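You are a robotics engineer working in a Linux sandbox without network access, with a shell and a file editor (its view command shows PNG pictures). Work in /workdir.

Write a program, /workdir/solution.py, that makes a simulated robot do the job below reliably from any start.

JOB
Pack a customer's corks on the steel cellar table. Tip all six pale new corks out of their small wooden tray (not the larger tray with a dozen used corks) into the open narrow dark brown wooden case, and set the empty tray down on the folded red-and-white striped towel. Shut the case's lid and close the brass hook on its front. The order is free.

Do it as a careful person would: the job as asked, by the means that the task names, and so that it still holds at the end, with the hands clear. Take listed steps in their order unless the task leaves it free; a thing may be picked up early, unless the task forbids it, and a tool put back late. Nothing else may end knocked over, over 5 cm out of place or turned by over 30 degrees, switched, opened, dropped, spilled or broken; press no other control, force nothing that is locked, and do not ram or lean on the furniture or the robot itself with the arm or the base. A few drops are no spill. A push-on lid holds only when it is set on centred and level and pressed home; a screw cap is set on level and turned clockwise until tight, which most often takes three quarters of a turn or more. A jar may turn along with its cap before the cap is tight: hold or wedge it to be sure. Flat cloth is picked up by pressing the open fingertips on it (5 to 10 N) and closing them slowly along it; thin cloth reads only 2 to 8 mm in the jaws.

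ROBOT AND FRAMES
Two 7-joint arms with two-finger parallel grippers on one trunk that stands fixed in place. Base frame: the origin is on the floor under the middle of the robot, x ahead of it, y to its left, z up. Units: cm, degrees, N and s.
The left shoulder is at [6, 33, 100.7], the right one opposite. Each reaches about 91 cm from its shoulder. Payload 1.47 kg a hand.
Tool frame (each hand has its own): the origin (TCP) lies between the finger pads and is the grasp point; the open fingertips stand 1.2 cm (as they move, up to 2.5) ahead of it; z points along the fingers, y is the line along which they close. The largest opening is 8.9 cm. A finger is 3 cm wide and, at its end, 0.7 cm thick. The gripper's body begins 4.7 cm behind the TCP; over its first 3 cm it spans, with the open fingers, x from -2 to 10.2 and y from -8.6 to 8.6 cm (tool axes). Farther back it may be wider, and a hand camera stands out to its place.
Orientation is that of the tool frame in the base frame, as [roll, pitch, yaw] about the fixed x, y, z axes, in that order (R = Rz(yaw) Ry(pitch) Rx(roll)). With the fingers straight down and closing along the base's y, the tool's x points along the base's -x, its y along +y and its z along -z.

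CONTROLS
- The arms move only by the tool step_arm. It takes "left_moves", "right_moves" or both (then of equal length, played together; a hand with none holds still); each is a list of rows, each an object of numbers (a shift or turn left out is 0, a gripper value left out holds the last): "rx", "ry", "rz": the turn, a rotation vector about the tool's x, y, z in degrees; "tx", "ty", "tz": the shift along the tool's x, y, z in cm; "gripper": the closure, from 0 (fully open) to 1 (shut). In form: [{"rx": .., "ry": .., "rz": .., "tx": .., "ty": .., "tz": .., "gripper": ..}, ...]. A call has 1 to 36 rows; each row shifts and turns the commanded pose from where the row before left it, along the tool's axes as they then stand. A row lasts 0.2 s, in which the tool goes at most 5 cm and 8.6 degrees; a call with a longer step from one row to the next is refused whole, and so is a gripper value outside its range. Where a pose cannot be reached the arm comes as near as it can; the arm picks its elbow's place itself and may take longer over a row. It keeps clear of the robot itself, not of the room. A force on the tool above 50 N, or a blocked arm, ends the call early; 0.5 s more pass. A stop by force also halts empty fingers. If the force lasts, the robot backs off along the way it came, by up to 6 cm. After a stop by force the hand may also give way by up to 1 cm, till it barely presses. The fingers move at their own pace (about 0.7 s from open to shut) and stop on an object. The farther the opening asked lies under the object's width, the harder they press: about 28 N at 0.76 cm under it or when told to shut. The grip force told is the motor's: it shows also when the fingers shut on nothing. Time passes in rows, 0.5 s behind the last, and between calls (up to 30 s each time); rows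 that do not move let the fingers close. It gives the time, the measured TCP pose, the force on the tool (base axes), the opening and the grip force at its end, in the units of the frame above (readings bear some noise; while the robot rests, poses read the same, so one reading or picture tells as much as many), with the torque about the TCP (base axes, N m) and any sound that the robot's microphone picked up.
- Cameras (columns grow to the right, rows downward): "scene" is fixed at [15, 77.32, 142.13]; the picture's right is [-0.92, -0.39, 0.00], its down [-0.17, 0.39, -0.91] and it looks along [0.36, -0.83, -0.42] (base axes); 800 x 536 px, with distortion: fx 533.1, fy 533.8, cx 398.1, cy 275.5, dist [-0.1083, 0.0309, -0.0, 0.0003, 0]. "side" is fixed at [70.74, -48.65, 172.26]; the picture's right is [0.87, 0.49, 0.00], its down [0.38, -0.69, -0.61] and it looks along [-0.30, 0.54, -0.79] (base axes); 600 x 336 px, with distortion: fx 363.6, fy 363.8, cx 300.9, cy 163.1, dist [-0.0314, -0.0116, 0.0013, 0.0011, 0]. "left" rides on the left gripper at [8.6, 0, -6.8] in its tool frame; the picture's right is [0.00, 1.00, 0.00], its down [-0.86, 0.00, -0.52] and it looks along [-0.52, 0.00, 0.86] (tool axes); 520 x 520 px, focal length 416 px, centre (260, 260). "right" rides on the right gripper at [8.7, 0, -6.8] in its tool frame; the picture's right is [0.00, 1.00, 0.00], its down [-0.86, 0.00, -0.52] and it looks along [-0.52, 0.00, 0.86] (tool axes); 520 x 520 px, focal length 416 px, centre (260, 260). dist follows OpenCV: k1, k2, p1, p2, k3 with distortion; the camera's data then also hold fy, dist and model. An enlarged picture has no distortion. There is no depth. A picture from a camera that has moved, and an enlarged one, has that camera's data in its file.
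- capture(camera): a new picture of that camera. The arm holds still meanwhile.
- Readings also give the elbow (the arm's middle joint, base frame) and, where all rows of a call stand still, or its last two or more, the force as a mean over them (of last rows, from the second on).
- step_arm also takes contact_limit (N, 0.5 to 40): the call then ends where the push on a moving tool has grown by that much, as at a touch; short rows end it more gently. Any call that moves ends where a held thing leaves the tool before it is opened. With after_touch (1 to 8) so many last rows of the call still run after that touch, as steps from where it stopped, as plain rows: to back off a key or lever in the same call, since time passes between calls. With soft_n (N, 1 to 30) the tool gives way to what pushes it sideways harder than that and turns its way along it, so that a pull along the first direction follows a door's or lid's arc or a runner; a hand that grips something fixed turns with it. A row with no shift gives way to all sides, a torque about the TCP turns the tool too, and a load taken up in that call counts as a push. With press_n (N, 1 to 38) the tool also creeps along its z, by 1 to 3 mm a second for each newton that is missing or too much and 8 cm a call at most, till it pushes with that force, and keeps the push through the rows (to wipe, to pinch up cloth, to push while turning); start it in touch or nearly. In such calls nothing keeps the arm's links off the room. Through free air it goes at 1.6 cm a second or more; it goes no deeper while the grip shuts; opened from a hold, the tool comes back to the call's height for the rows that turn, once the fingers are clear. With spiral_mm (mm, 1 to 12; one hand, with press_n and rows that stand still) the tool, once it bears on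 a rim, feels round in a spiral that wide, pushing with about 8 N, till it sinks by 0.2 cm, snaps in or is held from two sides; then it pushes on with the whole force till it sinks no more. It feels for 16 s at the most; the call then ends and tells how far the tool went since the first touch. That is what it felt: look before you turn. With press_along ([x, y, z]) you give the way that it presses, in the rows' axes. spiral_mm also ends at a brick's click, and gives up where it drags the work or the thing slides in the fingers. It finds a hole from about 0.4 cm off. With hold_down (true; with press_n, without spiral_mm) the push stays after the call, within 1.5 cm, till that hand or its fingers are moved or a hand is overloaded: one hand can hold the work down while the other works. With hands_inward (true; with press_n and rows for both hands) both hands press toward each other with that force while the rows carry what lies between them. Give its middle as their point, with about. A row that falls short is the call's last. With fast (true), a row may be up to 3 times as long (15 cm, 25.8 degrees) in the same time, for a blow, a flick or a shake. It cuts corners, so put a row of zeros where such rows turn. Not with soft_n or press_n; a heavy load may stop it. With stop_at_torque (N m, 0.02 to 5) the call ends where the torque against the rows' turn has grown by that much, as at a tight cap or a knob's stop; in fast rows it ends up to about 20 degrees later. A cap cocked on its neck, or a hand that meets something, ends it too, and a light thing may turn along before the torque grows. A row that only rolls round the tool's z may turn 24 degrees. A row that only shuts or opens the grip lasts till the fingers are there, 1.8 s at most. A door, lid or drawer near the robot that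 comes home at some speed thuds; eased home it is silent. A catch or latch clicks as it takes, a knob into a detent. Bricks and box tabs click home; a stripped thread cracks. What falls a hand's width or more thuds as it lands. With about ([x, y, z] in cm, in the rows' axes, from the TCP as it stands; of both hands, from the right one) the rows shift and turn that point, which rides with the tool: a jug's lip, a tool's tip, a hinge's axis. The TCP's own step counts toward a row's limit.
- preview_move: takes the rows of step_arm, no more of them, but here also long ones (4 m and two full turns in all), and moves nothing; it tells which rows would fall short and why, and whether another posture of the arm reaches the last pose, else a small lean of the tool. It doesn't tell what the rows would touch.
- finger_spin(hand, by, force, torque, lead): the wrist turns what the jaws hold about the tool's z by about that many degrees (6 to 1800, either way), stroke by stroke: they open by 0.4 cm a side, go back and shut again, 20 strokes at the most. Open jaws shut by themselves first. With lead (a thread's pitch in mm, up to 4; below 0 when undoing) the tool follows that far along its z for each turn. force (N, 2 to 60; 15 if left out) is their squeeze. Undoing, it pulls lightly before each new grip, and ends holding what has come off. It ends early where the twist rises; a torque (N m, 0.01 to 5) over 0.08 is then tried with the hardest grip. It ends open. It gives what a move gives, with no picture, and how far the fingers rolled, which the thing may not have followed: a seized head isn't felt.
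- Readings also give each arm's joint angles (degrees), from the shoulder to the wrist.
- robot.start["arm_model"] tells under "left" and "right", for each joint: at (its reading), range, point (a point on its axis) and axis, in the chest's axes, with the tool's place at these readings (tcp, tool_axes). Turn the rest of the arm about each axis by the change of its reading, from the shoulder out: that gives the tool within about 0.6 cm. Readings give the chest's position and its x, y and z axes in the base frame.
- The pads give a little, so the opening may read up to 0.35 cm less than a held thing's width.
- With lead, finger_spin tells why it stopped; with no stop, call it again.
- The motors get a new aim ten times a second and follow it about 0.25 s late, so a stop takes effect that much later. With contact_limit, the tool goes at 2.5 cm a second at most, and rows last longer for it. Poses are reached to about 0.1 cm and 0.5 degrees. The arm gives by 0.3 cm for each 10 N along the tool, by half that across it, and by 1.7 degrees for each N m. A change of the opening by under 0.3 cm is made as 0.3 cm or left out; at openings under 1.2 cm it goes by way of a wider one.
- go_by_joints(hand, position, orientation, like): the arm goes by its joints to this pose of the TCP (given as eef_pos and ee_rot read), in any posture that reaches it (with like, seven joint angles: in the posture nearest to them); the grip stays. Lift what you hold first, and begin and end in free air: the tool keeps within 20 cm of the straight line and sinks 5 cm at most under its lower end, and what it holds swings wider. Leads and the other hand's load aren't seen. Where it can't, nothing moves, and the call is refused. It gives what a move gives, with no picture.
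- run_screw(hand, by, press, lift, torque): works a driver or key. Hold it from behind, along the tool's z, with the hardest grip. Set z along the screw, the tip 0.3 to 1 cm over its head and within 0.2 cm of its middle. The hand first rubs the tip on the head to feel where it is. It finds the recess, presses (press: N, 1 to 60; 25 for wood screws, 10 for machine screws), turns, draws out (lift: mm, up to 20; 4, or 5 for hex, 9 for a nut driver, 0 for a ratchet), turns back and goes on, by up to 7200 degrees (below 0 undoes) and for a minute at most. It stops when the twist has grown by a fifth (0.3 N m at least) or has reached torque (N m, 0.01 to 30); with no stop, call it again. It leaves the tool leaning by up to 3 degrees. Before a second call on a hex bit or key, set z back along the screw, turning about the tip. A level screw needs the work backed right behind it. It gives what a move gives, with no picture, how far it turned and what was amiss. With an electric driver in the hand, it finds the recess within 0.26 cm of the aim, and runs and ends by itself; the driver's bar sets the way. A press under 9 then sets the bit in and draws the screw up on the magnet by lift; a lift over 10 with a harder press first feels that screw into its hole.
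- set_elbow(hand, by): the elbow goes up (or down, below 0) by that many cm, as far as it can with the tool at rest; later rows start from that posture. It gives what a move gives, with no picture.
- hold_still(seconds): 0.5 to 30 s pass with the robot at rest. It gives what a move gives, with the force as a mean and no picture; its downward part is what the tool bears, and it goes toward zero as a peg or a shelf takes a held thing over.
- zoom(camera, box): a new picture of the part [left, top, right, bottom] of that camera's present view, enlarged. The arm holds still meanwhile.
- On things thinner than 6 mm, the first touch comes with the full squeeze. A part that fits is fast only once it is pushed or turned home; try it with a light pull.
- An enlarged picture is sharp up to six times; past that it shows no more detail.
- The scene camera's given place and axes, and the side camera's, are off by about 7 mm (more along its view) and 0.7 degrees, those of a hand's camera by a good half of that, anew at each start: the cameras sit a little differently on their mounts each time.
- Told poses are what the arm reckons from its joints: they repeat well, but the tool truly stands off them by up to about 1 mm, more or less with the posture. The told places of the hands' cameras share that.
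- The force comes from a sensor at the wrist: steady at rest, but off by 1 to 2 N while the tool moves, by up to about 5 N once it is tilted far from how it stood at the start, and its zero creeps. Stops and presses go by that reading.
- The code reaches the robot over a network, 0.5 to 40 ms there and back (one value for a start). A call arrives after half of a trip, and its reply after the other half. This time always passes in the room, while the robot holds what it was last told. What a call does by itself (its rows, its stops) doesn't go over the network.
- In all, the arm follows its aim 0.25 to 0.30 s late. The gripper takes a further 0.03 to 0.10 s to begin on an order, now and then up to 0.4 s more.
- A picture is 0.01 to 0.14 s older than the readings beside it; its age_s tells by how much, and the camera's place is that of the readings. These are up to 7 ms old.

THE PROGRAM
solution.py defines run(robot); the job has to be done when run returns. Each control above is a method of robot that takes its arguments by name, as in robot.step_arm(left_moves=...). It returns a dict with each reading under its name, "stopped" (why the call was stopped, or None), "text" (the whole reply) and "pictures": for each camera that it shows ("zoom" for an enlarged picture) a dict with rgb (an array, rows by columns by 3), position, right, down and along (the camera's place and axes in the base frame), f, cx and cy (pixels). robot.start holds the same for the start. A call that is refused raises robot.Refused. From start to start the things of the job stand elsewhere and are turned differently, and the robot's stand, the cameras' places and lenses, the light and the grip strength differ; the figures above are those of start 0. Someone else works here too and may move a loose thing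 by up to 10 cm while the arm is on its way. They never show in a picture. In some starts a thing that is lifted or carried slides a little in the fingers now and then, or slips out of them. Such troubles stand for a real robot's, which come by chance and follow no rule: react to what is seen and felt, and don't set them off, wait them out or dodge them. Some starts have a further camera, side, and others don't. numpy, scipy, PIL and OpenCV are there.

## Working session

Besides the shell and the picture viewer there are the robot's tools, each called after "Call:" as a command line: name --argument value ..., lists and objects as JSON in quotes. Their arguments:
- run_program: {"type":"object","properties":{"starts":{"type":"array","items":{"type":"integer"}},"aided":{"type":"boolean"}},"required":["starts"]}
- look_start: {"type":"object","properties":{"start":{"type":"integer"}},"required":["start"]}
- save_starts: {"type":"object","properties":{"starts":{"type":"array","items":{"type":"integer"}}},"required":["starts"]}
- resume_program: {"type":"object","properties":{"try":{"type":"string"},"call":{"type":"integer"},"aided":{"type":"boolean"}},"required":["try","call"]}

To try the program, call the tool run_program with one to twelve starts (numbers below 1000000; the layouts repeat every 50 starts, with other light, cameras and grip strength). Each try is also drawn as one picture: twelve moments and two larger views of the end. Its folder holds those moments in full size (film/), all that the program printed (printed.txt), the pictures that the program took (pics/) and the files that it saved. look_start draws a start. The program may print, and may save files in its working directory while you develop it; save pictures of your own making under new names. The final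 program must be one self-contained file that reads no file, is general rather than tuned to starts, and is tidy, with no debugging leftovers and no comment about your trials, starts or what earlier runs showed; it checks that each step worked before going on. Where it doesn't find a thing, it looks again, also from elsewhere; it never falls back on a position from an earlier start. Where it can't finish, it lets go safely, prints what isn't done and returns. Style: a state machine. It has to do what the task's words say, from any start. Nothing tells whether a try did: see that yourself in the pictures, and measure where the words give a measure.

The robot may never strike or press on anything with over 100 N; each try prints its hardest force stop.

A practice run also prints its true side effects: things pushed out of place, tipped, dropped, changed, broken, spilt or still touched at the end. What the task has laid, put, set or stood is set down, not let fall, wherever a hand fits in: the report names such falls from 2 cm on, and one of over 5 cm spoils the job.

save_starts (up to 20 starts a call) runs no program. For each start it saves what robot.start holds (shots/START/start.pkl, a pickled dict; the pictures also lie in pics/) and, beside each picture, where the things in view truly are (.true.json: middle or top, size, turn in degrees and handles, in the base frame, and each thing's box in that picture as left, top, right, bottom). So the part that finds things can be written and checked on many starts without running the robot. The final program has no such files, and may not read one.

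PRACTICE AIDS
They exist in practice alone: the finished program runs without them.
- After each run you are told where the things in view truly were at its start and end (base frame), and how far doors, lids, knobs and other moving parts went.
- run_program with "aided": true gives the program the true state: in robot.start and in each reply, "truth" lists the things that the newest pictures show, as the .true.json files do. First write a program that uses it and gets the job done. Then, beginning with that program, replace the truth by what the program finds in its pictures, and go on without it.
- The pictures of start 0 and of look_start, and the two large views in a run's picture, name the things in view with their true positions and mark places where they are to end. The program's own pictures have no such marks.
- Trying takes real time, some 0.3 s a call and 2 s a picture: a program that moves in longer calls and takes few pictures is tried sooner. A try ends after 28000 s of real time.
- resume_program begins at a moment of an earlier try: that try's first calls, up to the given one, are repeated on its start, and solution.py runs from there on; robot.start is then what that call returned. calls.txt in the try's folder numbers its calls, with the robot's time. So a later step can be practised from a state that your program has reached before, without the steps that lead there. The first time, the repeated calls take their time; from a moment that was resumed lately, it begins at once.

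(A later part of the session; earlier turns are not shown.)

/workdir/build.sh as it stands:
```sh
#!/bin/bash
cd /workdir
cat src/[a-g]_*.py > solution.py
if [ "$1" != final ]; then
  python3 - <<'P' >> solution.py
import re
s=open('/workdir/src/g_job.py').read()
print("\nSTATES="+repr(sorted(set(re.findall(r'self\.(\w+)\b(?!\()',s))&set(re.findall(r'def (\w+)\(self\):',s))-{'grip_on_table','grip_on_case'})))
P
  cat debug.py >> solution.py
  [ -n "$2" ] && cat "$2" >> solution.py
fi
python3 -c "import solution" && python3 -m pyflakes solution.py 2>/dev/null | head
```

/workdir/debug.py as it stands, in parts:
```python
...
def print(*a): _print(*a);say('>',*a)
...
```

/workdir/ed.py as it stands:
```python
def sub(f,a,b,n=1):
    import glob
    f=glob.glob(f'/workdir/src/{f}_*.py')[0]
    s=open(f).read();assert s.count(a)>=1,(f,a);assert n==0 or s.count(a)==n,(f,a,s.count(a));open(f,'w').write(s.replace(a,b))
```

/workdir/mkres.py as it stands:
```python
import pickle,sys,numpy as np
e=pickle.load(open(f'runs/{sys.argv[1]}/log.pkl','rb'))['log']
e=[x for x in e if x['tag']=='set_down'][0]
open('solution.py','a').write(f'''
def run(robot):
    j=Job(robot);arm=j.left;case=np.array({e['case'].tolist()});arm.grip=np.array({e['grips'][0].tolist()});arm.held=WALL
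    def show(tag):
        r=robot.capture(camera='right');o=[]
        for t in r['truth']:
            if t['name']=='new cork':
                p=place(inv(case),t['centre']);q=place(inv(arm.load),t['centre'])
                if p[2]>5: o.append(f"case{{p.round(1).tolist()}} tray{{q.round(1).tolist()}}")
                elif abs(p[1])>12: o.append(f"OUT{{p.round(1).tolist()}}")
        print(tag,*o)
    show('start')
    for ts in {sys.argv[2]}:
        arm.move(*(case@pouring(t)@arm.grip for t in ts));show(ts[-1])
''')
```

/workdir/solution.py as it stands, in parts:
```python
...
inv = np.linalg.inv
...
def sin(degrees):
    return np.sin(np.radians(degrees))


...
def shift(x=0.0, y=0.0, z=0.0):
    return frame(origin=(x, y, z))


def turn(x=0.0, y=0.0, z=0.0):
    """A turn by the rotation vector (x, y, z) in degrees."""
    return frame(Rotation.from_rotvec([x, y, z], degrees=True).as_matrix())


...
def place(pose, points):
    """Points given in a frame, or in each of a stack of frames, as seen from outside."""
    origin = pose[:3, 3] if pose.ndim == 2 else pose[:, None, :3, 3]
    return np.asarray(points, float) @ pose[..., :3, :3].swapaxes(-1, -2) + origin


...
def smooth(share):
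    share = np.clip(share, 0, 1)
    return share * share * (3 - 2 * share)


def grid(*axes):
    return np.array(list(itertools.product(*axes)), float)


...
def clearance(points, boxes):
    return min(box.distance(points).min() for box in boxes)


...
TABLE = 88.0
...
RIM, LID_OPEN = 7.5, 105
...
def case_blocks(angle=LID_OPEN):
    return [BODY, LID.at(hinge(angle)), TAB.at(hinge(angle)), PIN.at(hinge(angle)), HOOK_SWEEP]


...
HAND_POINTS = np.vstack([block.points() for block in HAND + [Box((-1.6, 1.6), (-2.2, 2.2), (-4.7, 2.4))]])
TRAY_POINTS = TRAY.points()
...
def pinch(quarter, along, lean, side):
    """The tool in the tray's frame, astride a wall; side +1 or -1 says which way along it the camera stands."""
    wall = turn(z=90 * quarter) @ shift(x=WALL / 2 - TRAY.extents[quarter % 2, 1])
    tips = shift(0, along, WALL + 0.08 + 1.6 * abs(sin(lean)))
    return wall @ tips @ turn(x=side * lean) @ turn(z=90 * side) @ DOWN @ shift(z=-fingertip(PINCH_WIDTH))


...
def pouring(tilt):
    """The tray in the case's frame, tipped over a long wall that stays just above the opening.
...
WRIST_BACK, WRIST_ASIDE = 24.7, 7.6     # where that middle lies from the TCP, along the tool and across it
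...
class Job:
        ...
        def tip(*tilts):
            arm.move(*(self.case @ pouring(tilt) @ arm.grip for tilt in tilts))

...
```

```bash
cd /workdir && sed -n 225,275p src/g_job.py && cat src/f_arm.py
```

```text
                arm.move(self.tray @ grip @ shift(z=-3.5))
                if self.close_on(arm, self.tray, grip, WALL):
                    return
        raise Setback("the tray's wall could not be gripped")

    def brush_corks(self, arm, grip):
        """Pass the fingertips inward just over the wall, to push away corks that lie where they are to go."""
        over, inward = self.tray @ shift(z=1.85) @ grip, np.sign(inv(grip)[1, 3])
        outside = over @ shift(y=-2.5 * inward)
        arm.move(shift(z=3.5) @ outside, step=3)
        if not arm.feel(outside, force=3):
            arm.feel(over @ shift(y=0.8 * inward), force=3, step=0.5)
        arm.move(over, step=1)

    def free_grip(self, arm, grips, skipped):
        """Of the grips on the tray for which the arm has room and reach, the first after so many."""
        tray = inv(self.case) @ self.tray
        margin = 1 if tray[2, 3] < 1 else 0.4
        free = (grip for grip in grips if arm.can_reach(self.tray @ grip @ shift(z=-5)) and free_way(tray @ grip, margin))
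        free = list(itertools.islice(free, skipped + 1))
        if not free:
            raise Setback("the hand cannot get at the tray")
        return free[skipped % len(free)]

    def pinches(self, inward, leans):
        """The right hand's grips on the wall from which the tray lies in a direction of the case's frame."""
        wall = wall_facing(inv(self.case) @ self.tray, inward)
        return [pinch(wall, along, lean, 1) for lean in leans for along in gaps_in_wall(wall)]

    def pick(self):
        """Pinch the tray's near wall with the right hand while the left one looks at the case."""
        aside = max(13, (inv(self.case) @ self.tray)[1, 3] + 28)
        self.left.travel(self.case @ shift(-14, aside, 32) @ INWARD, opening=FULL_WIDTH)
        leans = (0, 15, 30) if slope(self.tray) < 15 else (0,)
        self.pinch_from_above(lambda: self.pinches(X, leans) + self.pinches(Y, (0, -20, -40)))
        self.watch_case(self.left)
        return self.carry

    def carry(self):
        """Bring the tray low to the case, then up, and rest it on the rim, where the left hand can get at it."""
        arm, grip = self.right, self.right.grip
        cramped = grip[2, 0] > sin(5)
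        arm.rise(1.8 if slope(arm.load) < 15 else TABLE + RIM + 3 - arm.load[2, 3], step=1.5)
        low = low_path(levelled(inv(self.case) @ arm.load), grip, FRONT_LIMIT + 3 * cramped)
        if cramped:
            arm.move(*(self.case @ pose @ grip for pose in low))
            self.let_go(arm)
            arm.move(arm.pose @ shift(z=-5), step=2)
            return self.pick
        spared = np.clip(heading(self.case) - 5, 0, 15) * on_short_wall(grip)
        spin = 90 * on_short_wall(grip) - spared - heading(low[-1] @ grip @ turn(z=90))


# ---------------------------------------------------------------- the arms

ROW = "tx", "ty", "tz", "rx", "ry", "rz"
SAFE_HEIGHT = TABLE + 26
ARM_LENGTH = 64                         # from the shoulder to the middle of the wrist
EASY_POSTURE = [15, -15, 0, 95, 0, 100, -165]   # the elbow in the arm's upright plane, free to come forward
WRIST_BACK, WRIST_ASIDE = 24.7, 7.6     # where that middle lies from the TCP, along the tool and across it


class Setback(Exception):
    """A step did not work out; the job goes on from a fresh look."""


class FellShort(Setback):
    """An arm did not get to where it was sent."""


def closure(opening):
    return float(np.clip(1 - opening / FULL_WIDTH, 0, 1))


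class Arm:
    def __init__(self, robot, readings, side):
        self.robot, self.readings, self.side = robot, readings, side
        self.sign = 1 if side == "left" else -1
        self.shoulder = np.array([6, 33 * self.sign, 100.7])
        self.midway = turn(z=-90 * self.sign) @ DOWN
        self.mount, self.white = np.eye(4), None
        self.grip = None                # the tool's pose in the frame of the thing that it holds
        self.held = None                # the width of the part between its fingers

    @property
    def pose(self):
        axes = Rotation.from_euler("xyz", self.readings[self.side + "_ee_rot"], degrees=True).as_matrix()
        return frame(axes, self.readings[self.side + "_eef_pos"])

    @property
    def width(self):
        return self.readings[self.side + "_width"]

    @property
    def load(self):
        return self.pose @ inv(self.grip)

    def blocks(self):
        return [block.at(self.pose) for block in HAND + fingers(self.width)]

    def grips(self, width):
        return -0.3 - 0.1 * width < self.width - width < 0.5

    def can_reach(self, pose):
        x, y, z = place(inv(pose), self.shoulder)
        return np.hypot(np.hypot(x, y) - WRIST_ASIDE, z + WRIST_BACK) < ARM_LENGTH

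    def near(self, pose):
        """The pose, drawn back toward the robot as far as the arm's length asks."""
        return next(filter(self.can_reach, (shift(x=-back) @ pose for back in np.arange(0, 30, 0.25))), pose)

    def raised(self, pose):
        return self.near(shift(z=max(0, SAFE_HEIGHT - pose[2, 3])) @ pose)

    def play(self, rows, **limits):
        """Run rows; tells whether a touch ended them."""
        for first in range(0, len(rows), 36):
            reply = self.robot.step_arm(**{self.side + "_moves": rows[first:first + 36]}, **limits)
            self.readings.update(reply)
            if self.grip is not None and not self.grips(self.held):
                self.grip = self.held = None
                raise Setback(f"the {self.side} hand lost its hold")
            if reply["stopped"] and not limits:
                raise Setback(f"the {self.side} arm was stopped: {reply['stopped']}")
            if reply["stopped"]:
                return True
        return False

    def rows(self, poses, step, swing):
        way = [self.pose, *subdivided([self.pose, *poses], step, swing)]
        return [dict(zip(ROW, difference(start, end).tolist())) for start, end in zip(way, way[1:])]

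    def at(self, pose):
        miss = difference(self.pose, pose)
        return norm(miss[:3]) < 0.8 and norm(miss[3:]) < 4

    def move(self, *poses, step=4.5, swing=8, opening=None):
        rows = self.rows(poses, step, swing)
        if opening is not None:
            rows[0]["gripper"] = closure(opening)
        self.play(rows)
        if not self.at(poses[-1]) and norm(difference(self.pose, poses[-1])[:3]) < 2.5:
            self.play(self.rows(poses[-1:], 1, 3))
        if not self.at(poses[-1]):
            raise FellShort(f"the {self.side} arm fell short of its aim")

    def rise(self, height, **options):
        self.move(self.near(shift(z=height) @ self.pose), **options)

    def feel(self, pose, force, step=1.0):
        """Go gently toward a pose; tells whether something was touched."""
        return self.play(self.rows([pose], step, 8), contact_limit=force)

    def travel(self, pose, opening=None):
        """Go near a pose over the top of everything, turning the wrist the way that it can go."""
        start, end = self.raised(self.pose), self.raised(pose)
        way = [start, end]
        if norm(difference(start, end)[3:]) > 125:
            way.insert(1, shift(*(start + end)[:3, 3] / 2) @ self.midway)
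        self.move(*map(self.near, subdivided([self.pose, *way, self.near(pose)], 4, 7.5)), opening=opening)

    def look_out(self, x, y, z, opening=FULL_WIDTH):
        """Go to a place on this arm's side from where its camera overlooks the table, and unwind the joints."""
        yaw = np.clip(1.6 * (y - 24), 0, 35)
        pose = self.near(shift(x, y * self.sign, z) @ turn(x=-10 * self.sign) @ turn(z=yaw * self.sign) @ INWARD)
        with contextlib.suppress(FellShort):
            self.travel(pose, opening)
        shoulder_turn, _, arm_twist, *_ = self.readings[self.side + "_joint angles"]
        if not self.at(pose) or z > SAFE_HEIGHT and abs(shoulder_turn - arm_twist - EASY_POSTURE[0]) > 45:
            angles = Rotation.from_matrix(pose[:3, :3]).as_euler("xyz", degrees=True)
            self.readings.update(self.robot.go_by_joints(
                hand=self.side, position=pose[:3, 3].tolist(), orientation=angles.tolist(), like=EASY_POSTURE))

    def set_opening(self, opening):
        self.grip = self.held = None
        self.play([{"gripper": closure(opening)}])

    def picture(self):
        return self.robot.capture(camera=self.side)["pictures"][self.side]
```

```bash
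cd /workdir && cat > t32.py <<'E'
from solution import *
import pickle
from kin import L as KL
sh=np.array([6,33,100.7])
def reach(p):
    x,y,z=place(inv(p),sh);return np.hypot(np.hypot(x,y)-WRIST_ASIDE,z+WRIST_BACK)
def new(tilt,Y1=3.5,R=12):
    swing=smooth((tilt-96)/8)
    yaw=2+22*smooth((tilt-45)/50)+5*swing
    turned=turn(z=yaw)@turn(x=R*smooth((tilt-60)/35))@turn(y=tilt)
    lowest=place(turned,grid([0],(-7.5,7.5),(-2.2,0)))[:,2].min()
    return shift(-3.3+4*sin(yaw),-.5+Y1*swing,RIM+.8-lowest)@turned@shift(-6.5,0,-2.2)
tilts=np.r_[15:90:5,90:116:2.5]
print(tilts)
for name,f in(('old',pouring),('new3',lambda t:new(t,3)),('new3.5',new),('new4',lambda t:new(t,4)),('new4.5',lambda t:new(t,4.5,10))):
    for lean,along in((62,2.05),(62,3.2),(62,.9),(35,2.05),(10,2.05)):
        g=pinch(0,along,lean,-1)
        c=[clearance(place(f(t)@g,HAND_POINTS),case_blocks()) for t in tilts]
        print(name,lean,along,'hand',np.round(c[-11:],1),round(min(c),1),'tray',round(min(clearance(place(f(t),TRAY_POINTS),case_blocks()[1:4]) for t in tilts),1),'reach',[round(max(reach(shift(x,y,TABLE)@f(t)@g) for t in tilts),1) for x,y in((71,-12),(71,3))])
E
python3 t32.py
```

```text
[ 15.   20.   25.   30.   35.   40.   45.   50.   55.   60.   65.   70.
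  75.   80.   85.   90.   92.5  95.   97.5 100.  102.5 105.  107.5 110.
 112.5 115. ]
old 62 2.05 hand [2.5 2.4 2.5 2.6 2.9 3.1 3.3 3.5 3.6 3.8 4. ] 2.4 tray 1.2 reach [np.float64(60.2), np.float64(58.2)]
old 62 3.2 hand [3.2 3.3 3.5 3.7 3.9 4.1 4.3 4.5 4.6 4.8 5. ] 3.2 tray 1.2 reach [np.float64(59.8), np.float64(57.8)]
old 62 0.9 hand [2.1 1.8 1.6 1.7 1.8 2.1 2.2 2.5 2.6 2.8 3. ] 1.6 tray 1.2 reach [np.float64(60.7), np.float64(58.7)]
old 35 2.05 hand [1.8 1.4 1.  0.5 0.  0.  0.  0.  0.  0.2 0.5] 0.0 tray 1.2 reach [np.float64(72.6), np.float64(69.9)]
old 10 2.05 hand [0. 0. 0. 0. 0. 0. 0. 0. 0. 0. 0.] 0.0 tray 1.2 reach [np.float64(83.1), np.float64(79.7)]
new3 62 2.05 hand [3.7 3.3 2.8 2.3 1.8 1.2 0.9 0.8 1.  1.2 1.5] 0.8 tray 1.1 reach [np.float64(63.0), np.float64(60.5)]
new3 62 3.2 hand [3.9 3.5 3.  2.5 1.9 1.6 1.7 1.8 2.  2.3 2.5] 1.6 tray 1.1 reach [np.float64(62.3), np.float64(60.0)]
new3 62 0.9 hand [3.5 3.1 2.6 2.2 1.7 1.1 0.6 0.  0.  0.2 0.5] 0.0 tray 1.1 reach [np.float64(63.7), np.float64(60.9)]
new3 35 2.05 hand [0.  0.  0.  0.  0.1 0.8 0.4 0.  0.  0.  0. ] 0.0 tray 1.1 reach [np.float64(74.6), np.float64(72.3)]
new3 10 2.05 hand [0. 0. 0. 0. 0. 0. 0. 0. 0. 0. 0.] 0.0 tray 1.1 reach [np.float64(85.4), np.float64(82.3)]
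new3.5 62 2.05 hand [3.7 3.3 2.8 2.3 1.8 1.2 1.2 1.3 1.5 1.7 2. ] 1.2 tray 1.1 reach [np.float64(63.0), np.float64(60.5)]
new3.5 62 3.2 hand [3.9 3.5 3.  2.5 1.9 1.9 2.2 2.3 2.5 2.8 3. ] 1.9 tray 1.1 reach [np.float64(62.3), np.float64(60.0)]
new3.5 62 0.9 hand [3.5 3.1 2.6 2.2 1.7 1.1 0.6 0.3 0.5 0.7 1. ] 0.3 tray 1.1 reach [np.float64(63.7), np.float64(60.9)]
new3.5 35 2.05 hand [0.  0.  0.  0.  0.1 0.8 0.4 0.  0.  0.  0. ] 0.0 tray 1.1 reach [np.float64(74.6), np.float64(72.3)]
new3.5 10 2.05 hand [0. 0. 0. 0. 0. 0. 0. 0. 0. 0. 0.] 0.0 tray 1.1 reach [np.float64(85.4), np.float64(82.3)]
new4 62 2.05 hand [3.7 3.3 2.8 2.3 1.8 1.5 1.7 1.8 2.  2.2 2.5] 1.5 tray 1.1 reach [np.float64(63.0), np.float64(60.5)]
new4 62 3.2 hand [3.9 3.5 3.  2.5 1.9 2.2 2.6 2.8 3.  3.3 3.5] 1.9 tray 1.1 reach [np.float64(62.3), np.float64(60.0)]
new4 62 0.9 hand [3.5 3.1 2.6 2.2 1.7 1.1 0.8 0.8 1.  1.2 1.5] 0.8 tray 1.1 reach [np.float64(63.7), np.float64(60.9)]
new4 35 2.05 hand [0.  0.  0.  0.  0.2 0.9 0.4 0.  0.  0.  0. ] 0.0 tray 1.1 reach [np.float64(74.6), np.float64(72.3)]
new4 10 2.05 hand [0. 0. 0. 0. 0. 0. 0. 0. 0. 0. 0.] 0.0 tray 1.1 reach [np.float64(85.4), np.float64(82.3)]
new4.5 62 2.05 hand [3.3 2.9 2.4 1.9 1.3 1.7 2.3 2.5 2.8 3.  3.2] 1.3 tray 1.2 reach [np.float64(62.4), np.float64(60.0)]
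new4.5 62 3.2 hand [3.5 3.1 2.5 2.  1.4 2.7 3.3 3.6 3.8 4.  4.2] 1.4 tray 1.2 reach [np.float64(61.8), np.float64(59.6)]
new4.5 62 0.9 hand [3.2 2.8 2.3 1.8 1.3 0.9 1.3 1.5 1.7 2.  2.2] 0.9 tray 1.2 reach [np.float64(63.1), np.float64(60.5)]
new4.5 35 2.05 hand [0.  0.  0.  0.  0.5 0.6 0.1 0.  0.  0.  0. ] 0.0 tray 1.2 reach [np.float64(74.2), np.float64(72.0)]
new4.5 10 2.05 hand [0. 0. 0. 0. 0. 0. 0. 0. 0. 0. 0.] 0.0 tray 1.2 reach [np.float64(85.1), np.float64(82.1)]
```

```bash
cd /workdir && python3 - <<'E'
from ed import sub
sub('e','''    At first that wall is near the front and central, as tumbling corks fly a little; then the tray swings to the
    left, so that the hand passes the lid.
    """
    yaw = 2 + 28 * smooth((tilt - 45) / 55)
    turned = turn(z=yaw) @ turn(x=4 * smooth((tilt - 65) / 35)) @ turn(y=tilt)
    lowest = place(turned, grid([0], (-7.5, 7.5), (-2.2, 0)))[:, 2].min()
    lip = shift(-3.3 + 4 * sin(yaw), -0.5 + 4.5 * smooth((tilt - 60) / 35), RIM + 0.8 - lowest)
''','''    Till the tray stands on edge that wall is near the front and central, as tumbling corks fly a little; only then
    does the tray swing to the left, so that the hand passes the lid.
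    """
    swing = smooth((tilt - 95) / 9)
    yaw = 2 + 22 * smooth((tilt - 45) / 50) + 5 * swing
    turned = turn(z=yaw) @ turn(x=11 * smooth((tilt - 60) / 35)) @ turn(y=tilt)
    lowest = place(turned, grid([0], (-7.5, 7.5), (-2.2, 0)))[:, 2].min()
    lip = shift(-3.3 + 4 * sin(yaw), -0.7 + 4.7 * swing, RIM + 0.8 - lowest)
''')
sub('g','''        tip(*np.arange(62.5, 116, 2.5))
''','''        tip(*np.arange(62.5, 96, 2.5))
        tip(*np.arange(96.25, 116, 1.25))
''')
E
./build.sh final && cat > t33.py <<'E'
from solution import *
tilts=np.r_[15:90:5,90:116:1.25]
for lean,along in((62,2.05),(62,3.2),(62,.9)):
    g=pinch(0,along,lean,-1)
    c=[clearance(place(pouring(t)@g,HAND_POINTS),case_blocks()) for t in tilts]
    print(np.round(c[-21:],1),round(min(c),1))
E
python3 t33.py; python3 mkres.py 025_start108 "[[62.5,65,67.5,70,72.5,75,77.5,80,82.5,85,87.5,90,92.5,95],[96.25,97.5,98.75,100,101.25,102.5,103.75,105,106.25,107.5,108.75,110,111.25,112.5,113.75,115]]"; sed -n 38,48p runs/025_start108/calls.txt;  sed -n 1,100p runs/024_start71/calls.txt | cut -c1-110 | grep -n "" | sed -n 36,52p
```

```text
[3.5 3.3 3.1 2.9 2.6 2.4 2.1 1.8 1.6 1.4 1.8 2.1 2.2 2.3 2.4 2.5 2.7 2.8
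 2.9 3.  3.1] 1.4
[3.7 3.5 3.3 3.  2.7 2.5 2.2 1.9 1.7 2.  2.7 3.1 3.2 3.3 3.4 3.5 3.6 3.8
 3.9 4.  4.1] 1.7
[3.4 3.2 2.9 2.7 2.5 2.2 2.  1.7 1.5 1.2 1.  1.2 1.2 1.3 1.4 1.5 1.6 1.7
 1.9 2.  2.1] 1.0
38 68.1 s step_arm
39 69.0 s step_arm
40 69.0 s capture
41 71.2 s step_arm
42 71.2 s capture
43 77.1 s step_arm
44 82.1 s step_arm
45 84.8 s step_arm
46 86.9 s step_arm
47 88.6 s step_arm
48 89.9 s step_arm
36:36 60.9 s step_arm
37:37 62.0 s step_arm
38:38 67.8 s step_arm
39:39 68.9 s step_arm
40:40 68.9 s capture
41:41 70.9 s step_arm
42:42 71.0 s capture
43:43 77.1 s step_arm
44:44 82.0 s step_arm
45:45 84.8 s step_arm
46:46 87.2 s step_arm
47:47 89.1 s step_arm
48:48 90.4 s step_arm
49:49 90.4 s capture
50:50 93.0 s step_arm
51:51 95.0 s step_arm
52:52 96.0 s step_arm
```

Call:
resume_program --try "025_start108" --call 43 --aided true

```text
start 108: the program ran to its end; ended at 84 s after 5 calls; force stops 0; side effects: cork tray tipped; cork tray is still touched; picture: runs/027_start108/film.png
truly, at the start (base frame, cm): cork tray middle [59.8, -35.7, 89.1], turned -2.0 degrees; presentation case middle [45.4, -7.0, 91.7], turned -90.0 degrees; new cork middle [55.2, -38.3, 90.8], turned -52.0 degrees; new cork middle [59.7, -38.5, 90.8], turned 1.0 degrees; new cork middle [64.2, -38.6, 90.8], turned 54.0 degrees; new cork middle [55.4, -32.7, 90.8], turned -17.0 degrees; new cork middle [59.9, -32.9, 90.8], turned 80.0 degrees; new cork middle [64.4, -33.0, 90.8], turned -147.0 degrees; folded tea towel middle [45.4, 15.0, 88.8], turned 90.0 degrees; sommelier case lid middle [53.4, -7.1, 100.9], turned to 105.0 degrees (shut 0.0, open 105.0); sommelier case hook middle [38.9, -5.4, 92.6], turned to 70.0 degrees (shut 0.0, open 70.0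); measuring jug middle [41.9, -47.9, 95.2], turned -90.0 degrees
truly, at the end (base frame, cm): cork tray middle [46.4, -3.1, 104.0], turned 118.0 degrees; presentation case middle [45.4, -7.0, 91.7], turned -90.0 degrees; new cork middle [46.5, -13.3, 89.8], turned 78.0 degrees; new cork middle [46.7, -10.3, 89.8], turned -90.0 degrees; new cork middle [43.0, -3.5, 90.9], turned 38.0 degrees; new cork middle [45.7, -5.6, 89.8], turned 51.0 degrees; new cork middle [45.5, 3.6, 90.9], turned -174.0 degrees; new cork middle [47.3, -1.7, 90.9], turned -128.0 degrees; folded tea towel middle [45.4, 15.0, 88.8], turned 90.0 degrees; sommelier case lid middle [53.4, -7.0, 100.9], turned to 105.0 degrees (shut 0.0, open 105.0); sommelier case hook middle [38.9, -5.4, 92.6], turned to 70.0 degrees (shut 0.0, open 70.0); used cork middle [71.9, -1.0, 90.8], turned -95.0 degrees; used cork middle [71.9, 5.0, 90.8], turned -171.0 degrees; used cork middle [71.9, -7.0, 90.8], turned -48.0 degrees; used cork middle [71.9, 11.0, 90.8], turned -22.0 degrees; measuring jug middle [41.9, -47.9, 95.2], turned -90.0 degrees
truly, parts that move: sommelier case lid turns from 0 (shut) to 105 (open) degrees: 105 at the start, 105 to 105 on the way, 105 at the end; sommelier case hook turns from 0 (shut) to 70 (open) degrees: 70 at the start, 70 to 70 on the way, 70 at the end
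start case[-3.8, 3.6, 11.3] tray[4.6, 4.2, 2.7] case[-4.0, -6.0, 11.6] tray[3.7, -5.3, 1.7] case[-4.1, -0.8, 10.8] tray[4.6, -0.1, 1.7] case[-6.3, 3.9, 13.7] tray[1.3, 4.8, 1.8]
95 case[0.5, -6.1, 11.6] tray[3.6, -5.3, 1.7] case[-1.7, -1.3, 11.5] tray[4.7, -0.1, 1.7]
115
```

```bash
cd /workdir && ./build.sh && ls runs | awk -F_ '{print $2}' | sort -u | tr '\n' ' '
```

```text
start0 start1 start10 start100 start103 start107 start108 start11 start113 start114 start117 start12 start120 start121 start125 start128 start13 start14 start16 start17 start18 start19 start2 start20 start21 start22 start23 start24 start25 start26 start27 start28 start29 start3 start4 start5 start51 start52 start53 start54 start55 start56 start57 start58 start59 start6 start60 start61 start62 start63 start64 start65 start66 start67 start68 start69 start7 start70 start71 start72 start73 start74 start75 start76 start77 start78 start79 start8 start9 
```

Call:
run_program --starts '[101,102,104,105,106,109,110,111,112,115]' --aided true

```text
start 101: the program ran to its end; ended at 149 s after 75 calls; force stops 0; side effects: none; picture: runs/028_start101/film.png
truly, at the start (base frame, cm): cork tray middle [65.3, -29.3, 89.1], turned -6.0 degrees; presentation case middle [52.9, -2.0, 91.7], turned -90.0 degrees; new cork middle [60.5, -31.6, 90.8], turned -56.0 degrees; new cork middle [65.0, -32.1, 90.8], turned -3.0 degrees; new cork middle [69.5, -32.5, 90.8], turned 50.0 degrees; new cork middle [61.1, -26.0, 90.8], turned -21.0 degrees; new cork middle [65.6, -26.5, 90.8], turned 75.0 degrees; new cork middle [70.1, -27.0, 90.8], turned -152.0 degrees; folded tea towel middle [52.9, 20.0, 88.8], turned 90.0 degrees; sommelier case lid middle [60.9, -2.0, 100.9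], turned to 105.0 degrees (shut 0.0, open 105.0); sommelier case hook middle [46.4, -0.4, 92.6], turned to 70.0 degrees (shut 0.0, open 70.0)
truly, at the end (base frame, cm): cork tray middle [52.7, 20.3, 90.8], turned 90.0 degrees; presentation case middle [53.1, -2.7, 91.7], turned -88.0 degrees; new cork middle [50.8, -1.1, 89.8], turned -35.0 degrees; new cork middle [53.5, -8.4, 89.8], turned -93.0 degrees; new cork middle [55.5, 1.3, 89.8], turned -32.0 degrees; new cork middle [56.9, -6.6, 90.9], turned 128.0 degrees; new cork middle [55.1, 5.1, 89.9], turned -54.0 degrees; new cork middle [53.8, 7.0, 89.9], turned -54.0 degrees; folded tea towel middle [52.9, 20.0, 88.8], turned 90.0 degrees; sommelier case lid middle [53.1, -2.7, 96.3], turned to -0.0 degrees (shut 0.0, open 105.0); sommelier case hook middle [46.6, -2.4, 94.1], turned to 0.0 degrees (shut 0.0, open 70.0); used cork middle [79.4, 16.0, 90.8], turned -22.0 degrees
truly, parts that move: sommelier case lid turns from 0 (shut) to 105 (open) degrees: 105 at the start, -0 to 105 on the way, -0 at the end; sommelier case hook turns from 0 (shut) to 70 (open) degrees: 70 at the start, -0 to 70 on the way, 0 at the end; cork mill front roller turns from 0 (shut) to 360 (open) degrees: 0 at the start, 0 to 0 on the way, 0 at the end; cork mill drawer slides from 0 (shut) to 120 (open) mm: 0 at the start, 0 to 0 on the way, 0 at the end; cork mill crank turns from 0 (shut) to 360 (open) degrees: 0 at the start, 0 to 0 on the way, 0 at the end; cork mill rear roller turns from 0 (shut) to 360 (open) degrees: 0 at the start, 0 to 0 on the way, 0 at the end
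Done: tip the corks into the case
Done: set the tray down on the towel
Done: shut the lid
Done: close the hook

start 102: the program ran to its end; ended at 154 s after 84 calls; force stops 0; side effects: none; picture: runs/028_start102/film.png
truly, at the start (base frame, cm): cork tray middle [65.3, -27.1, 89.1], turned 102.0 degrees; presentation case middle [53.4, -2.0, 91.7], turned -90.0 degrees; new cork middle [69.0, -30.9, 90.8], turned 52.0 degrees; new cork middle [68.0, -26.5, 90.8], turned 105.0 degrees; new cork middle [67.1, -22.1, 90.8], turned 158.0 degrees; new cork middle [63.5, -32.1, 90.8], turned 87.0 degrees; new cork middle [62.6, -27.7, 90.8], turned -176.0 degrees; new cork middle [61.6, -23.3, 90.8], turned -43.0 degrees; folded tea towel middle [53.4, 20.0, 88.8], turned 90.0 degrees; sommelier case lid middle [61.4, -2.1, 100.9], turned to 105.0 degrees (shut 0.0, open 105.0); sommelier case hook middle [46.9, -0.4, 92.6], turned to 70.0 degrees (shut 0.0, open 70.0)
truly, at the end (base frame, cm): cork tray middle [53.1, 19.8, 90.8], turned 90.0 degrees; presentation case middle [53.5, -2.4, 91.7], turned -89.0 degrees; new cork middle [55.3, -9.4, 89.8], turned 102.0 degrees; new cork middle [55.6, -3.3, 89.8], turned 58.0 degrees; new cork middle [53.5, 2.2, 89.8], turned 110.0 degrees; new cork middle [54.1, -7.1, 89.8], turned 102.0 degrees; new cork middle [51.7, -1.5, 89.9], turned -56.0 degrees; new cork middle [57.1, -1.0, 90.8], turned 10.0 degrees; folded tea towel middle [53.4, 20.0, 88.8], turned 90.0 degrees; sommelier case lid middle [53.4, -2.5, 96.3], turned to -0.0 degrees (shut 0.0, open 105.0); sommelier case hook middle [46.9, -2.0, 94.1], turned to 0.0 degrees (shut 0.0, open 70.0); used cork middle [79.9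, 16.0, 90.8], turned -22.0 degrees
truly, parts that move: sommelier case lid turns from 0 (shut) to 105 (open) degrees: 105 at the start, -0 to 105 on the way, -0 at the end; sommelier case hook turns from 0 (shut) to 70 (open) degrees: 70 at the start, -0 to 70 on the way, 0 at the end; cork mill front roller turns from 0 (shut) to 360 (open) degrees: 0 at the start, 0 to 0 on the way, 0 at the end; cork mill drawer slides from 0 (shut) to 120 (open) mm: 0 at the start, 0 to 0 on the way, 0 at the end; cork mill crank turns from 0 (shut) to 360 (open) degrees: 0 at the start, 0 to 0 on the way, 0 at the end; cork mill rear roller turns from 0 (shut) to 360 (open) degrees: 0 at the start, 0 to 0 on the way, 0 at the end
Done: tip the corks into the case
Done: set the tray down on the towel
Done: shut the lid
Done: close the hook

start 104: the program ran to its end; ended at 167 s after 90 calls; force stops 0; side effects: none; picture: runs/028_start104/film.png
truly, at the start (base frame, cm): cork tray middle [59.2, -30.5, 89.1], turned 90.0 degrees; presentation case middle [63.4, -7.0, 91.7], turned -90.0 degrees; new cork middle [62.0, -35.0, 90.8], turned 40.0 degrees; new cork middle [62.0, -30.5, 90.8], turned 93.0 degrees; new cork middle [62.0, -26.0, 90.8], turned 146.0 degrees; new cork middle [56.4, -35.0, 90.8], turned 75.0 degrees; new cork middle [56.4, -30.5, 90.8], turned 172.0 degrees; new cork middle [56.4, -26.0, 90.8], turned -55.0 degrees; folded tea towel middle [63.4, 15.0, 88.8], turned 90.0 degrees; sommelier case lid middle [71.4, -7.1, 100.9], turned to 105.0 degrees (shut 0.0, open 105.0); sommelier case hook middle [56.9, -5.4, 92.6], turned to 70.0 degrees (shut 0.0, open 70.0)
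truly, at the end (base frame, cm): cork tray middle [63.0, 15.2, 90.8], turned 90.0 degrees; presentation case middle [63.5, -7.7, 91.7], turned -88.0 degrees; new cork middle [65.7, -10.0, 89.9], turned 95.0 degrees; new cork middle [66.0, -7.6, 89.8], turned 95.0 degrees; new cork middle [65.7, -3.9, 89.8], turned -72.0 degrees; new cork middle [65.5, -2.8, 92.0], turned 30.0 degrees; new cork middle [65.3, -0.1, 89.8], turned 119.0 degrees; new cork middle [63.8, 2.3, 89.8], turned -69.0 degrees; folded tea towel middle [63.4, 15.0, 88.8], turned 90.0 degrees; sommelier case lid middle [63.5, -7.8, 96.3], turned to -0.0 degrees (shut 0.0, open 105.0); sommelier case hook middle [57.0, -7.4, 94.1], turned to 0.0 degrees (shut 0.0, open 70.0)
truly, parts that move: sommelier case lid turns from 0 (shut) to 105 (open) degrees: 105 at the start, -0 to 105 on the way, -0 at the end; sommelier case hook turns from 0 (shut) to 70 (open) degrees: 70 at the start, -0 to 70 on the way, 0 at the end; cork mill drawer slides from 0 (shut) to 120 (open) mm: 0 at the start, 0 to 0 on the way, 0 at the end; cork mill front roller turns from 0 (shut) to 360 (open) degrees: 0 at the start, 0 to 0 on the way, 0 at the end; cork mill crank turns from 0 (shut) to 360 (open) degrees: 0 at the start, 0 to 0 on the way, 0 at the end; cork mill rear roller turns from 0 (shut) to 360 (open) degrees: 0 at the start, 0 to 0 on the way, 0 at the end
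Done: tip the corks into the case
Done: set the tray down on the towel
Done: shut the lid
Done: close the hook

start 105: the program ran to its end; ended at 249 s after 138 calls; force stops 0; side effects: none; picture: runs/028_start105/film.png
truly, at the start (base frame, cm): cork tray middle [56.0, -24.2, 89.1], turned 169.0 degrees; presentation case middle [58.8, -2.0, 91.7], turned -90.0 degrees; new cork middle [61.0, -22.3, 90.8], turned 119.0 degrees; new cork middle [56.5, -21.5, 90.8], turned 172.0 degrees; new cork middle [52.1, -20.6, 90.8], turned -135.0 degrees; new cork middle [59.9, -27.8, 90.8], turned 154.0 degrees; new cork middle [55.5, -26.9, 90.8], turned -110.0 degrees; new cork middle [51.0, -26.1, 90.8], turned 24.0 degrees; folded tea towel middle [64.0, 22.2, 88.8], turned -178.0 degrees; sommelier case lid middle [66.8, -2.1, 100.9], turned to 105.0 degrees (shut 0.0, open 105.0); sommelier case hook middle [52.3, -0.4, 92.6], turned to 70.0 degrees (shut 0.0, open 70.0)
truly, at the end (base frame, cm): cork tray middle [62.4, 21.9, 90.8], turned -90.0 degrees; presentation case middle [58.8, -2.4, 91.7], turned -89.0 degrees; new cork middle [60.1, 4.7, 89.8], turned -83.0 degrees; new cork middle [56.3, 1.0, 91.0], turned -47.0 degrees; new cork middle [58.9, -8.7, 89.8], turned 63.0 degrees; new cork middle [60.7, 7.5, 89.8], turned -76.0 degrees; new cork middle [59.5, -3.5, 89.8], turned -150.0 degrees; new cork middle [60.7, 0.1, 90.7], turned -73.0 degrees; folded tea towel middle [64.0, 22.2, 88.8], turned -178.0 degrees; sommelier case lid middle [58.8, -2.4, 96.3], turned to -0.0 degrees (shut 0.0, open 105.0); sommelier case hook middle [52.3, -2.0, 94.1], turned to 0.0 degrees (shut 0.0, open 70.0)
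truly, parts that move: sommelier case lid turns from 0 (shut) to 105 (open) degrees: 105 at the start, -0 to 105 on the way, -0 at the end; sommelier case hook turns from 0 (shut) to 70 (open) degrees: 70 at the start, -0 to 70 on the way, 0 at the end; cork mill drawer slides from 0 (shut) to 120 (open) mm: 0 at the start, 0 to 0 on the way, 0 at the end
carry: the right hand lost its hold
Done: tip the corks into the case
Done: set the tray down on the towel
Done: shut the lid
Done: close the hook

start 106: the program ran to its end; ended at 152 s after 84 calls; force stops 0; side effects: none; picture: runs/028_start106/film.png
truly, at the start (base frame, cm): cork tray middle [51.4, -25.0, 89.1], turned 86.0 degrees; presentation case middle [52.1, -2.0, 91.7], turned -90.0 degrees; new cork middle [53.9, -29.6, 90.8], turned 36.0 degrees; new cork middle [54.2, -25.2, 90.8], turned 89.0 degrees; new cork middle [54.5, -20.7, 90.8], turned 142.0 degrees; new cork middle [48.3, -29.3, 90.8], turned 71.0 degrees; new cork middle [48.6, -24.8, 90.8], turned 168.0 degrees; new cork middle [48.9, -20.3, 90.8], turned -59.0 degrees; folded tea towel middle [61.1, 22.2, 88.8], turned -79.0 degrees; sommelier case lid middle [60.1, -2.0, 100.9], turned to 105.0 degrees (shut 0.0, open 105.0); sommelier case hook middle [45.6, -0.4, 92.6], turned to 70.0 degrees (shut 0.0, open 70.0); measuring jug middle [48.6, -42.9, 95.2], turned -90.0 degrees
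truly, at the end (base frame, cm): cork tray middle [60.7, 22.8, 90.8], turned 90.0 degrees; presentation case middle [52.1, -2.4, 91.7], turned -89.0 degrees; new cork middle [53.0, -10.2, 89.8], turned -158.0 degrees; new cork middle [54.3, -3.1, 89.8], turned 94.0 degrees; new cork middle [48.7, 3.2, 89.9], turned 10.0 degrees; new cork middle [54.8, 0.1, 90.7], turned 55.0 degrees; new cork middle [54.5, 8.3, 91.2], turned -24.0 degrees; new cork middle [53.7, 5.6, 89.8], turned 29.0 degrees; folded tea towel middle [61.1, 22.2, 88.8], turned -79.0 degrees; sommelier case lid middle [52.1, -2.4, 96.3], turned to -0.0 degrees (shut 0.0, open 105.0); sommelier case hook middle [45.6, -2.0, 94.1], turned to 0.0 degrees (shut 0.0, open 70.0); used cork middle [78.6, 16.0, 90.8], turned -22.0 degrees; used cork middle [78.6, 10.0, 90.8], turned -171.0 degrees; used cork middle [84.6, 16.0, 90.8], turned -12.0 degrees
truly, parts that move: sommelier case lid turns from 0 (shut) to 105 (open) degrees: 105 at the start, -0 to 105 on the way, -0 at the end; sommelier case hook turns from 0 (shut) to 70 (open) degrees: 70 at the start, -0 to 70 on the way, 0 at the end; cork mill drawer slides from 0 (shut) to 120 (open) mm: 0 at the start, 0 to 0 on the way, 0 at the end; cork mill front roller turns from 0 (shut) to 360 (open) degrees: 0 at the start, 0 to 0 on the way, 0 at the end
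Done: tip the corks into the case
Done: set the tray down on the towel
Done: shut the lid
Done: close the hook

start 109: the program ran to its end; ended at 142 s after 75 calls; force stops 0; side effects: none; picture: runs/028_start109/film.png
truly, at the start (base frame, cm): cork tray middle [63.9, -29.0, 89.1], turned 180.0 degrees; presentation case middle [63.9, -7.0, 91.7], turned -90.0 degrees; new cork middle [68.4, -26.2, 90.8], turned 130.0 degrees; new cork middle [63.9, -26.2, 90.8], turned -177.0 degrees; new cork middle [59.4, -26.2, 90.8], turned -124.0 degrees; new cork middle [68.4, -31.8, 90.8], turned 165.0 degrees; new cork middle [63.9, -31.8, 90.8], turned -99.0 degrees; new cork middle [59.4, -31.8, 90.8], turned 35.0 degrees; folded tea towel middle [61.4, 17.1, 88.8], turned 96.0 degrees; sommelier case lid middle [71.9, -7.1, 100.9], turned to 105.0 degrees (shut 0.0, open 105.0); sommelier case hook middle [57.4, -5.4, 92.6], turned to 70.0 degrees (shut 0.0, open 70.0)
truly, at the end (base frame, cm): cork tray middle [60.9, 17.7, 90.8], turned -90.0 degrees; presentation case middle [64.0, -7.6, 91.7], turned -88.0 degrees; new cork middle [63.1, 1.6, 89.8], turned -152.0 degrees; new cork middle [67.6, -9.4, 90.8], turned 163.0 degrees; new cork middle [60.4, -8.4, 89.9], turned 2.0 degrees; new cork middle [65.7, -2.4, 89.8], turned 142.0 degrees; new cork middle [65.2, -7.7, 89.8], turned 127.0 degrees; new cork middle [66.2, -15.6, 89.8], turned 89.0 degrees; folded tea towel middle [61.4, 17.1, 88.8], turned 96.0 degrees; sommelier case lid middle [63.9, -7.7, 96.3], turned to -0.0 degrees (shut 0.0, open 105.0); sommelier case hook middle [57.4, -7.3, 94.1], turned to 0.0 degrees (shut 0.0, open 70.0)
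truly, parts that move: sommelier case lid turns from 0 (shut) to 105 (open) degrees: 105 at the start, -0 to 105 on the way, -0 at the end; sommelier case hook turns from 0 (shut) to 70 (open) degrees: 70 at the start, -0 to 70 on the way, 0 at the end; cork mill drawer slides from 0 (shut) to 120 (open) mm: 0 at the start, 0 to 0 on the way, 0 at the end; cork mill crank turns from 0 (shut) to 360 (open) degrees: 0 at the start, 0 to 0 on the way, 0 at the end
Done: tip the corks into the case
Done: set the tray down on the towel
Done: shut the lid
Done: close the hook

start 110: the program ran to its end; ended at 157 s after 83 calls; force stops 0; side effects: none; picture: runs/028_start110/film.png
truly, at the start (base frame, cm): cork tray middle [62.2, -24.0, 89.1], turned 180.0 degrees; presentation case middle [62.2, -2.0, 91.7], turned -90.0 degrees; new cork middle [66.7, -21.2, 90.8], turned 130.0 degrees; new cork middle [62.2, -21.2, 90.8], turned -177.0 degrees; new cork middle [57.7, -21.2, 90.8], turned -124.0 degrees; new cork middle [66.7, -26.8, 90.8], turned 165.0 degrees; new cork middle [62.2, -26.8, 90.8], turned -99.0 degrees; new cork middle [57.7, -26.8, 90.8], turned 35.0 degrees; folded tea towel middle [62.2, 20.0, 88.8], turned 90.0 degrees; sommelier case lid middle [70.2, -2.1, 100.9], turned to 105.0 degrees (shut 0.0, open 105.0); sommelier case hook middle [55.7, -0.4, 92.6], turned to 70.0 degrees (shut 0.0, open 70.0)
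truly, at the end (base frame, cm): cork tray middle [61.8, 20.3, 90.8], turned -90.0 degrees; presentation case middle [62.2, -2.3, 91.7], turned -89.0 degrees; new cork middle [64.0, 7.1, 91.1], turned -19.0 degrees; new cork middle [65.3, 2.6, 90.5], turned -89.0 degrees; new cork middle [63.7, -3.0, 89.8], turned -120.0 degrees; new cork middle [62.6, 0.4, 89.8], turned -117.0 degrees; new cork middle [58.8, -0.1, 89.8], turned -179.0 degrees; new cork middle [63.6, -10.6, 89.8], turned -154.0 degrees; folded tea towel middle [62.2, 20.0, 88.8], turned 90.0 degrees; sommelier case lid middle [62.1, -2.4, 96.3], turned to -0.0 degrees (shut 0.0, open 105.0); sommelier case hook middle [55.7, -1.9, 94.1], turned to 0.0 degrees (shut 0.0, open 70.0)
truly, parts that move: sommelier case lid turns from 0 (shut) to 105 (open) degrees: 105 at the start, -0 to 105 on the way, -0 at the end; sommelier case hook turns from 0 (shut) to 70 (open) degrees: 70 at the start, -0 to 70 on the way, 0 at the end; cork mill drawer slides from 0 (shut) to 120 (open) mm: 0 at the start, 0 to 0 on the way, 0 at the end; cork mill rear roller turns from 0 (shut) to 360 (open) degrees: 0 at the start, 0 to 0 on the way, 0 at the end; cork mill crank turns from 0 (shut) to 360 (open) degrees: 0 at the start, 0 to 0 on the way, 0 at the end; haze meter power switch turns from 0 (shut) to 70 (open) degrees: 0 at the start, 0 to 0 on the way, 0 at the end
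Done: tip the corks into the case
Done: set the tray down on the towel
Done: shut the lid
Done: close the hook

start 111: the program ran to its end; ended at 146 s after 75 calls; force stops 0; side effects: none; picture: runs/028_start111/film.png
truly, at the start (base frame, cm): cork tray middle [50.8, -24.0, 89.1], turned -180.0 degrees; presentation case middle [50.8, -2.0, 91.7], turned -90.0 degrees; new cork middle [55.3, -21.2, 90.8], turned 130.0 degrees; new cork middle [50.8, -21.2, 90.8], turned -177.0 degrees; new cork middle [46.3, -21.2, 90.8], turned -124.0 degrees; new cork middle [55.3, -26.8, 90.8], turned 165.0 degrees; new cork middle [50.8, -26.8, 90.8], turned -99.0 degrees; new cork middle [46.3, -26.8, 90.8], turned 35.0 degrees; folded tea towel middle [50.8, 20.0, 88.8], turned 90.0 degrees; sommelier case lid middle [58.8, -2.0, 100.9], turned to 105.0 degrees (shut 0.0, open 105.0); sommelier case hook middle [44.3, -0.4, 92.6], turned to 70.0 degrees (shut 0.0, open 70.0); measuring jug middle [47.3, -42.9, 95.2], turned -90.0 degrees
truly, at the end (base frame, cm): cork tray middle [50.9, 19.5, 90.8], turned -90.0 degrees; presentation case middle [50.8, -2.1, 91.7], turned -90.0 degrees; new cork middle [53.2, 8.5, 90.9], turned -51.0 degrees; new cork middle [48.6, 3.9, 89.8], turned -135.0 degrees; new cork middle [52.4, -1.4, 90.8], turned -103.0 degrees; new cork middle [52.6, -4.3, 89.9], turned 83.0 degrees; new cork middle [53.1, 5.3, 89.8], turned -89.0 degrees; new cork middle [53.2, -6.8, 89.8], turned 88.0 degrees; folded tea towel middle [50.8, 20.0, 88.8], turned 90.0 degrees; sommelier case lid middle [50.7, -2.2, 96.3], turned to -0.0 degrees (shut 0.0, open 105.0); sommelier case hook middle [44.3, -1.7, 94.1],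 turned to 0.0 degrees (shut 0.0, open 70.0); used cork middle [77.3, 16.0, 90.8], turned -22.0 degrees
truly, parts that move: sommelier case lid turns from 0 (shut) to 105 (open) degrees: 105 at the start, -0 to 105 on the way, -0 at the end; sommelier case hook turns from 0 (shut) to 70 (open) degrees: 70 at the start, -0 to 70 on the way, 0 at the end; cork mill drawer slides from 0 (shut) to 120 (open) mm: 0 at the start, 0 to 0 on the way, 0 at the end; cork mill front roller turns from 0 (shut) to 360 (open) degrees: 0 at the start, 0 to 0 on the way, 0 at the end
Done: tip the corks into the case
Done: set the tray down on the towel
Done: shut the lid
Done: close the hook

start 112: the program ran to its end; ended at 149 s after 76 calls; force stops 0; side effects: none; picture: runs/028_start112/film.png
truly, at the start (base frame, cm): cork tray middle [63.5, -19.0, 89.1], turned 180.0 degrees; presentation case middle [63.5, 3.0, 91.7], turned -90.0 degrees; new cork middle [68.0, -16.2, 90.8], turned 130.0 degrees; new cork middle [63.5, -16.2, 90.8], turned -177.0 degrees; new cork middle [59.0, -16.2, 90.8], turned -124.0 degrees; new cork middle [68.0, -21.8, 90.8], turned 165.0 degrees; new cork middle [63.5, -21.8, 90.8], turned -99.0 degrees; new cork middle [59.0, -21.8, 90.8], turned 35.0 degrees; folded tea towel middle [63.5, 25.0, 88.8], turned 90.0 degrees; sommelier case lid middle [71.5, 2.9, 100.9], turned to 105.0 degrees (shut 0.0, open 105.0); sommelier case hook middle [57.0, 4.6, 92.6], turned to 70.0 degrees (shut 0.0, open 70.0)
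truly, at the end (base frame, cm): cork tray middle [63.2, 25.1, 90.8], turned -90.0 degrees; presentation case middle [63.5, 2.7, 91.7], turned -89.0 degrees; new cork middle [63.4, 12.2, 89.8], turned -64.0 degrees; new cork middle [64.6, -1.0, 89.8], turned 104.0 degrees; new cork middle [60.8, 7.4, 89.8], turned -14.0 degrees; new cork middle [65.8, 4.2, 89.8], turned -72.0 degrees; new cork middle [61.3, 1.9, 89.8], turned 122.0 degrees; new cork middle [65.7, -3.5, 89.8], turned 99.0 degrees; folded tea towel middle [63.5, 25.0, 88.8], turned 90.0 degrees; sommelier case lid middle [63.5, 2.6, 96.3], turned to -0.0 degrees (shut 0.0, open 105.0); sommelier case hook middle [57.0, 3.0, 94.1], turned to 0.0 degrees (shut 0.0, open 70.0); used cork middle [90.0, 21.0, 90.8], turned -22.0 degrees
truly, parts that move: sommelier case lid turns from 0 (shut) to 105 (open) degrees: 105 at the start, -0 to 105 on the way, -0 at the end; sommelier case hook turns from 0 (shut) to 70 (open) degrees: 70 at the start, -0 to 70 on the way, 0 at the end; cork mill front roller turns from 0 (shut) to 360 (open) degrees: 0 at the start, 0 to 0 on the way, 0 at the end; cork mill drawer slides from 0 (shut) to 120 (open) mm: 0 at the start, 0 to 0 on the way, 0 at the end; cork mill rear roller turns from 0 (shut) to 360 (open) degrees: 0 at the start, 0 to 0 on the way, 0 at the end; cork mill crank turns from 0 (shut) to 360 (open) degrees: 0 at the start, 0 to 0 on the way, 0 at the end
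Done: tip the corks into the case
Done: set the tray down on the towel
Done: shut the lid
Done: close the hook

start 115: the program ran to its end; ended at 146 s after 74 calls; force stops 0; side effects: none; picture: runs/028_start115/film.png
truly, at the start (base frame, cm): cork tray middle [53.4, -24.0, 89.1], turned -180.0 degrees; presentation case middle [53.4, -2.0, 91.7], turned -90.0 degrees; new cork middle [57.9, -21.2, 90.8], turned 130.0 degrees; new cork middle [53.4, -21.2, 90.8], turned -177.0 degrees; new cork middle [48.9, -21.2, 90.8], turned -124.0 degrees; new cork middle [57.9, -26.8, 90.8], turned 165.0 degrees; new cork middle [53.4, -26.8, 90.8], turned -99.0 degrees; new cork middle [48.9, -26.8, 90.8], turned 35.0 degrees; folded tea towel middle [53.4, 20.0, 88.8], turned 90.0 degrees; sommelier case lid middle [61.4, -2.0, 100.9], turned to 105.0 degrees (shut 0.0, open 105.0); sommelier case hook middle [46.9, -0.4, 92.6], turned to 70.0 degrees (shut 0.0, open 70.0)
truly, at the end (base frame, cm): cork tray middle [53.5, 20.3, 90.8], turned -90.0 degrees; presentation case middle [53.4, -2.4, 91.7], turned -89.0 degrees; new cork middle [54.5, 7.3, 89.8], turned 121.0 degrees; new cork middle [55.8, -3.5, 89.8], turned 132.0 degrees; new cork middle [50.6, 0.0, 89.8], turned -152.0 degrees; new cork middle [54.9, 2.2, 89.8], turned -81.0 degrees; new cork middle [54.5, -1.3, 89.8], turned 133.0 degrees; new cork middle [56.1, -8.5, 89.8], turned 92.0 degrees; folded tea towel middle [53.4, 20.0, 88.8], turned 90.0 degrees; sommelier case lid middle [53.3, -2.4, 96.3], turned to -0.0 degrees (shut 0.0, open 105.0); sommelier case hook middle [46.9, -2.0, 94.1], turned to 0.0 degrees (shut 0.0, open 70.0); used cork middle [79.9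, 16.0, 90.8], turned -22.0 degrees
truly, parts that move: sommelier case lid turns from 0 (shut) to 105 (open) degrees: 105 at the start, -0 to 105 on the way, -0 at the end; sommelier case hook turns from 0 (shut) to 70 (open) degrees: 70 at the start, -0 to 70 on the way, 0 at the end; cork mill drawer slides from 0 (shut) to 120 (open) mm: 0 at the start, 0 to 0 on the way, 0 at the end; cork mill front roller turns from 0 (shut) to 360 (open) degrees: 0 at the start, 0 to 0 on the way, 0 at the end
Done: tip the corks into the case
Done: set the tray down on the towel
Done: shut the lid
Done: close the hook
```

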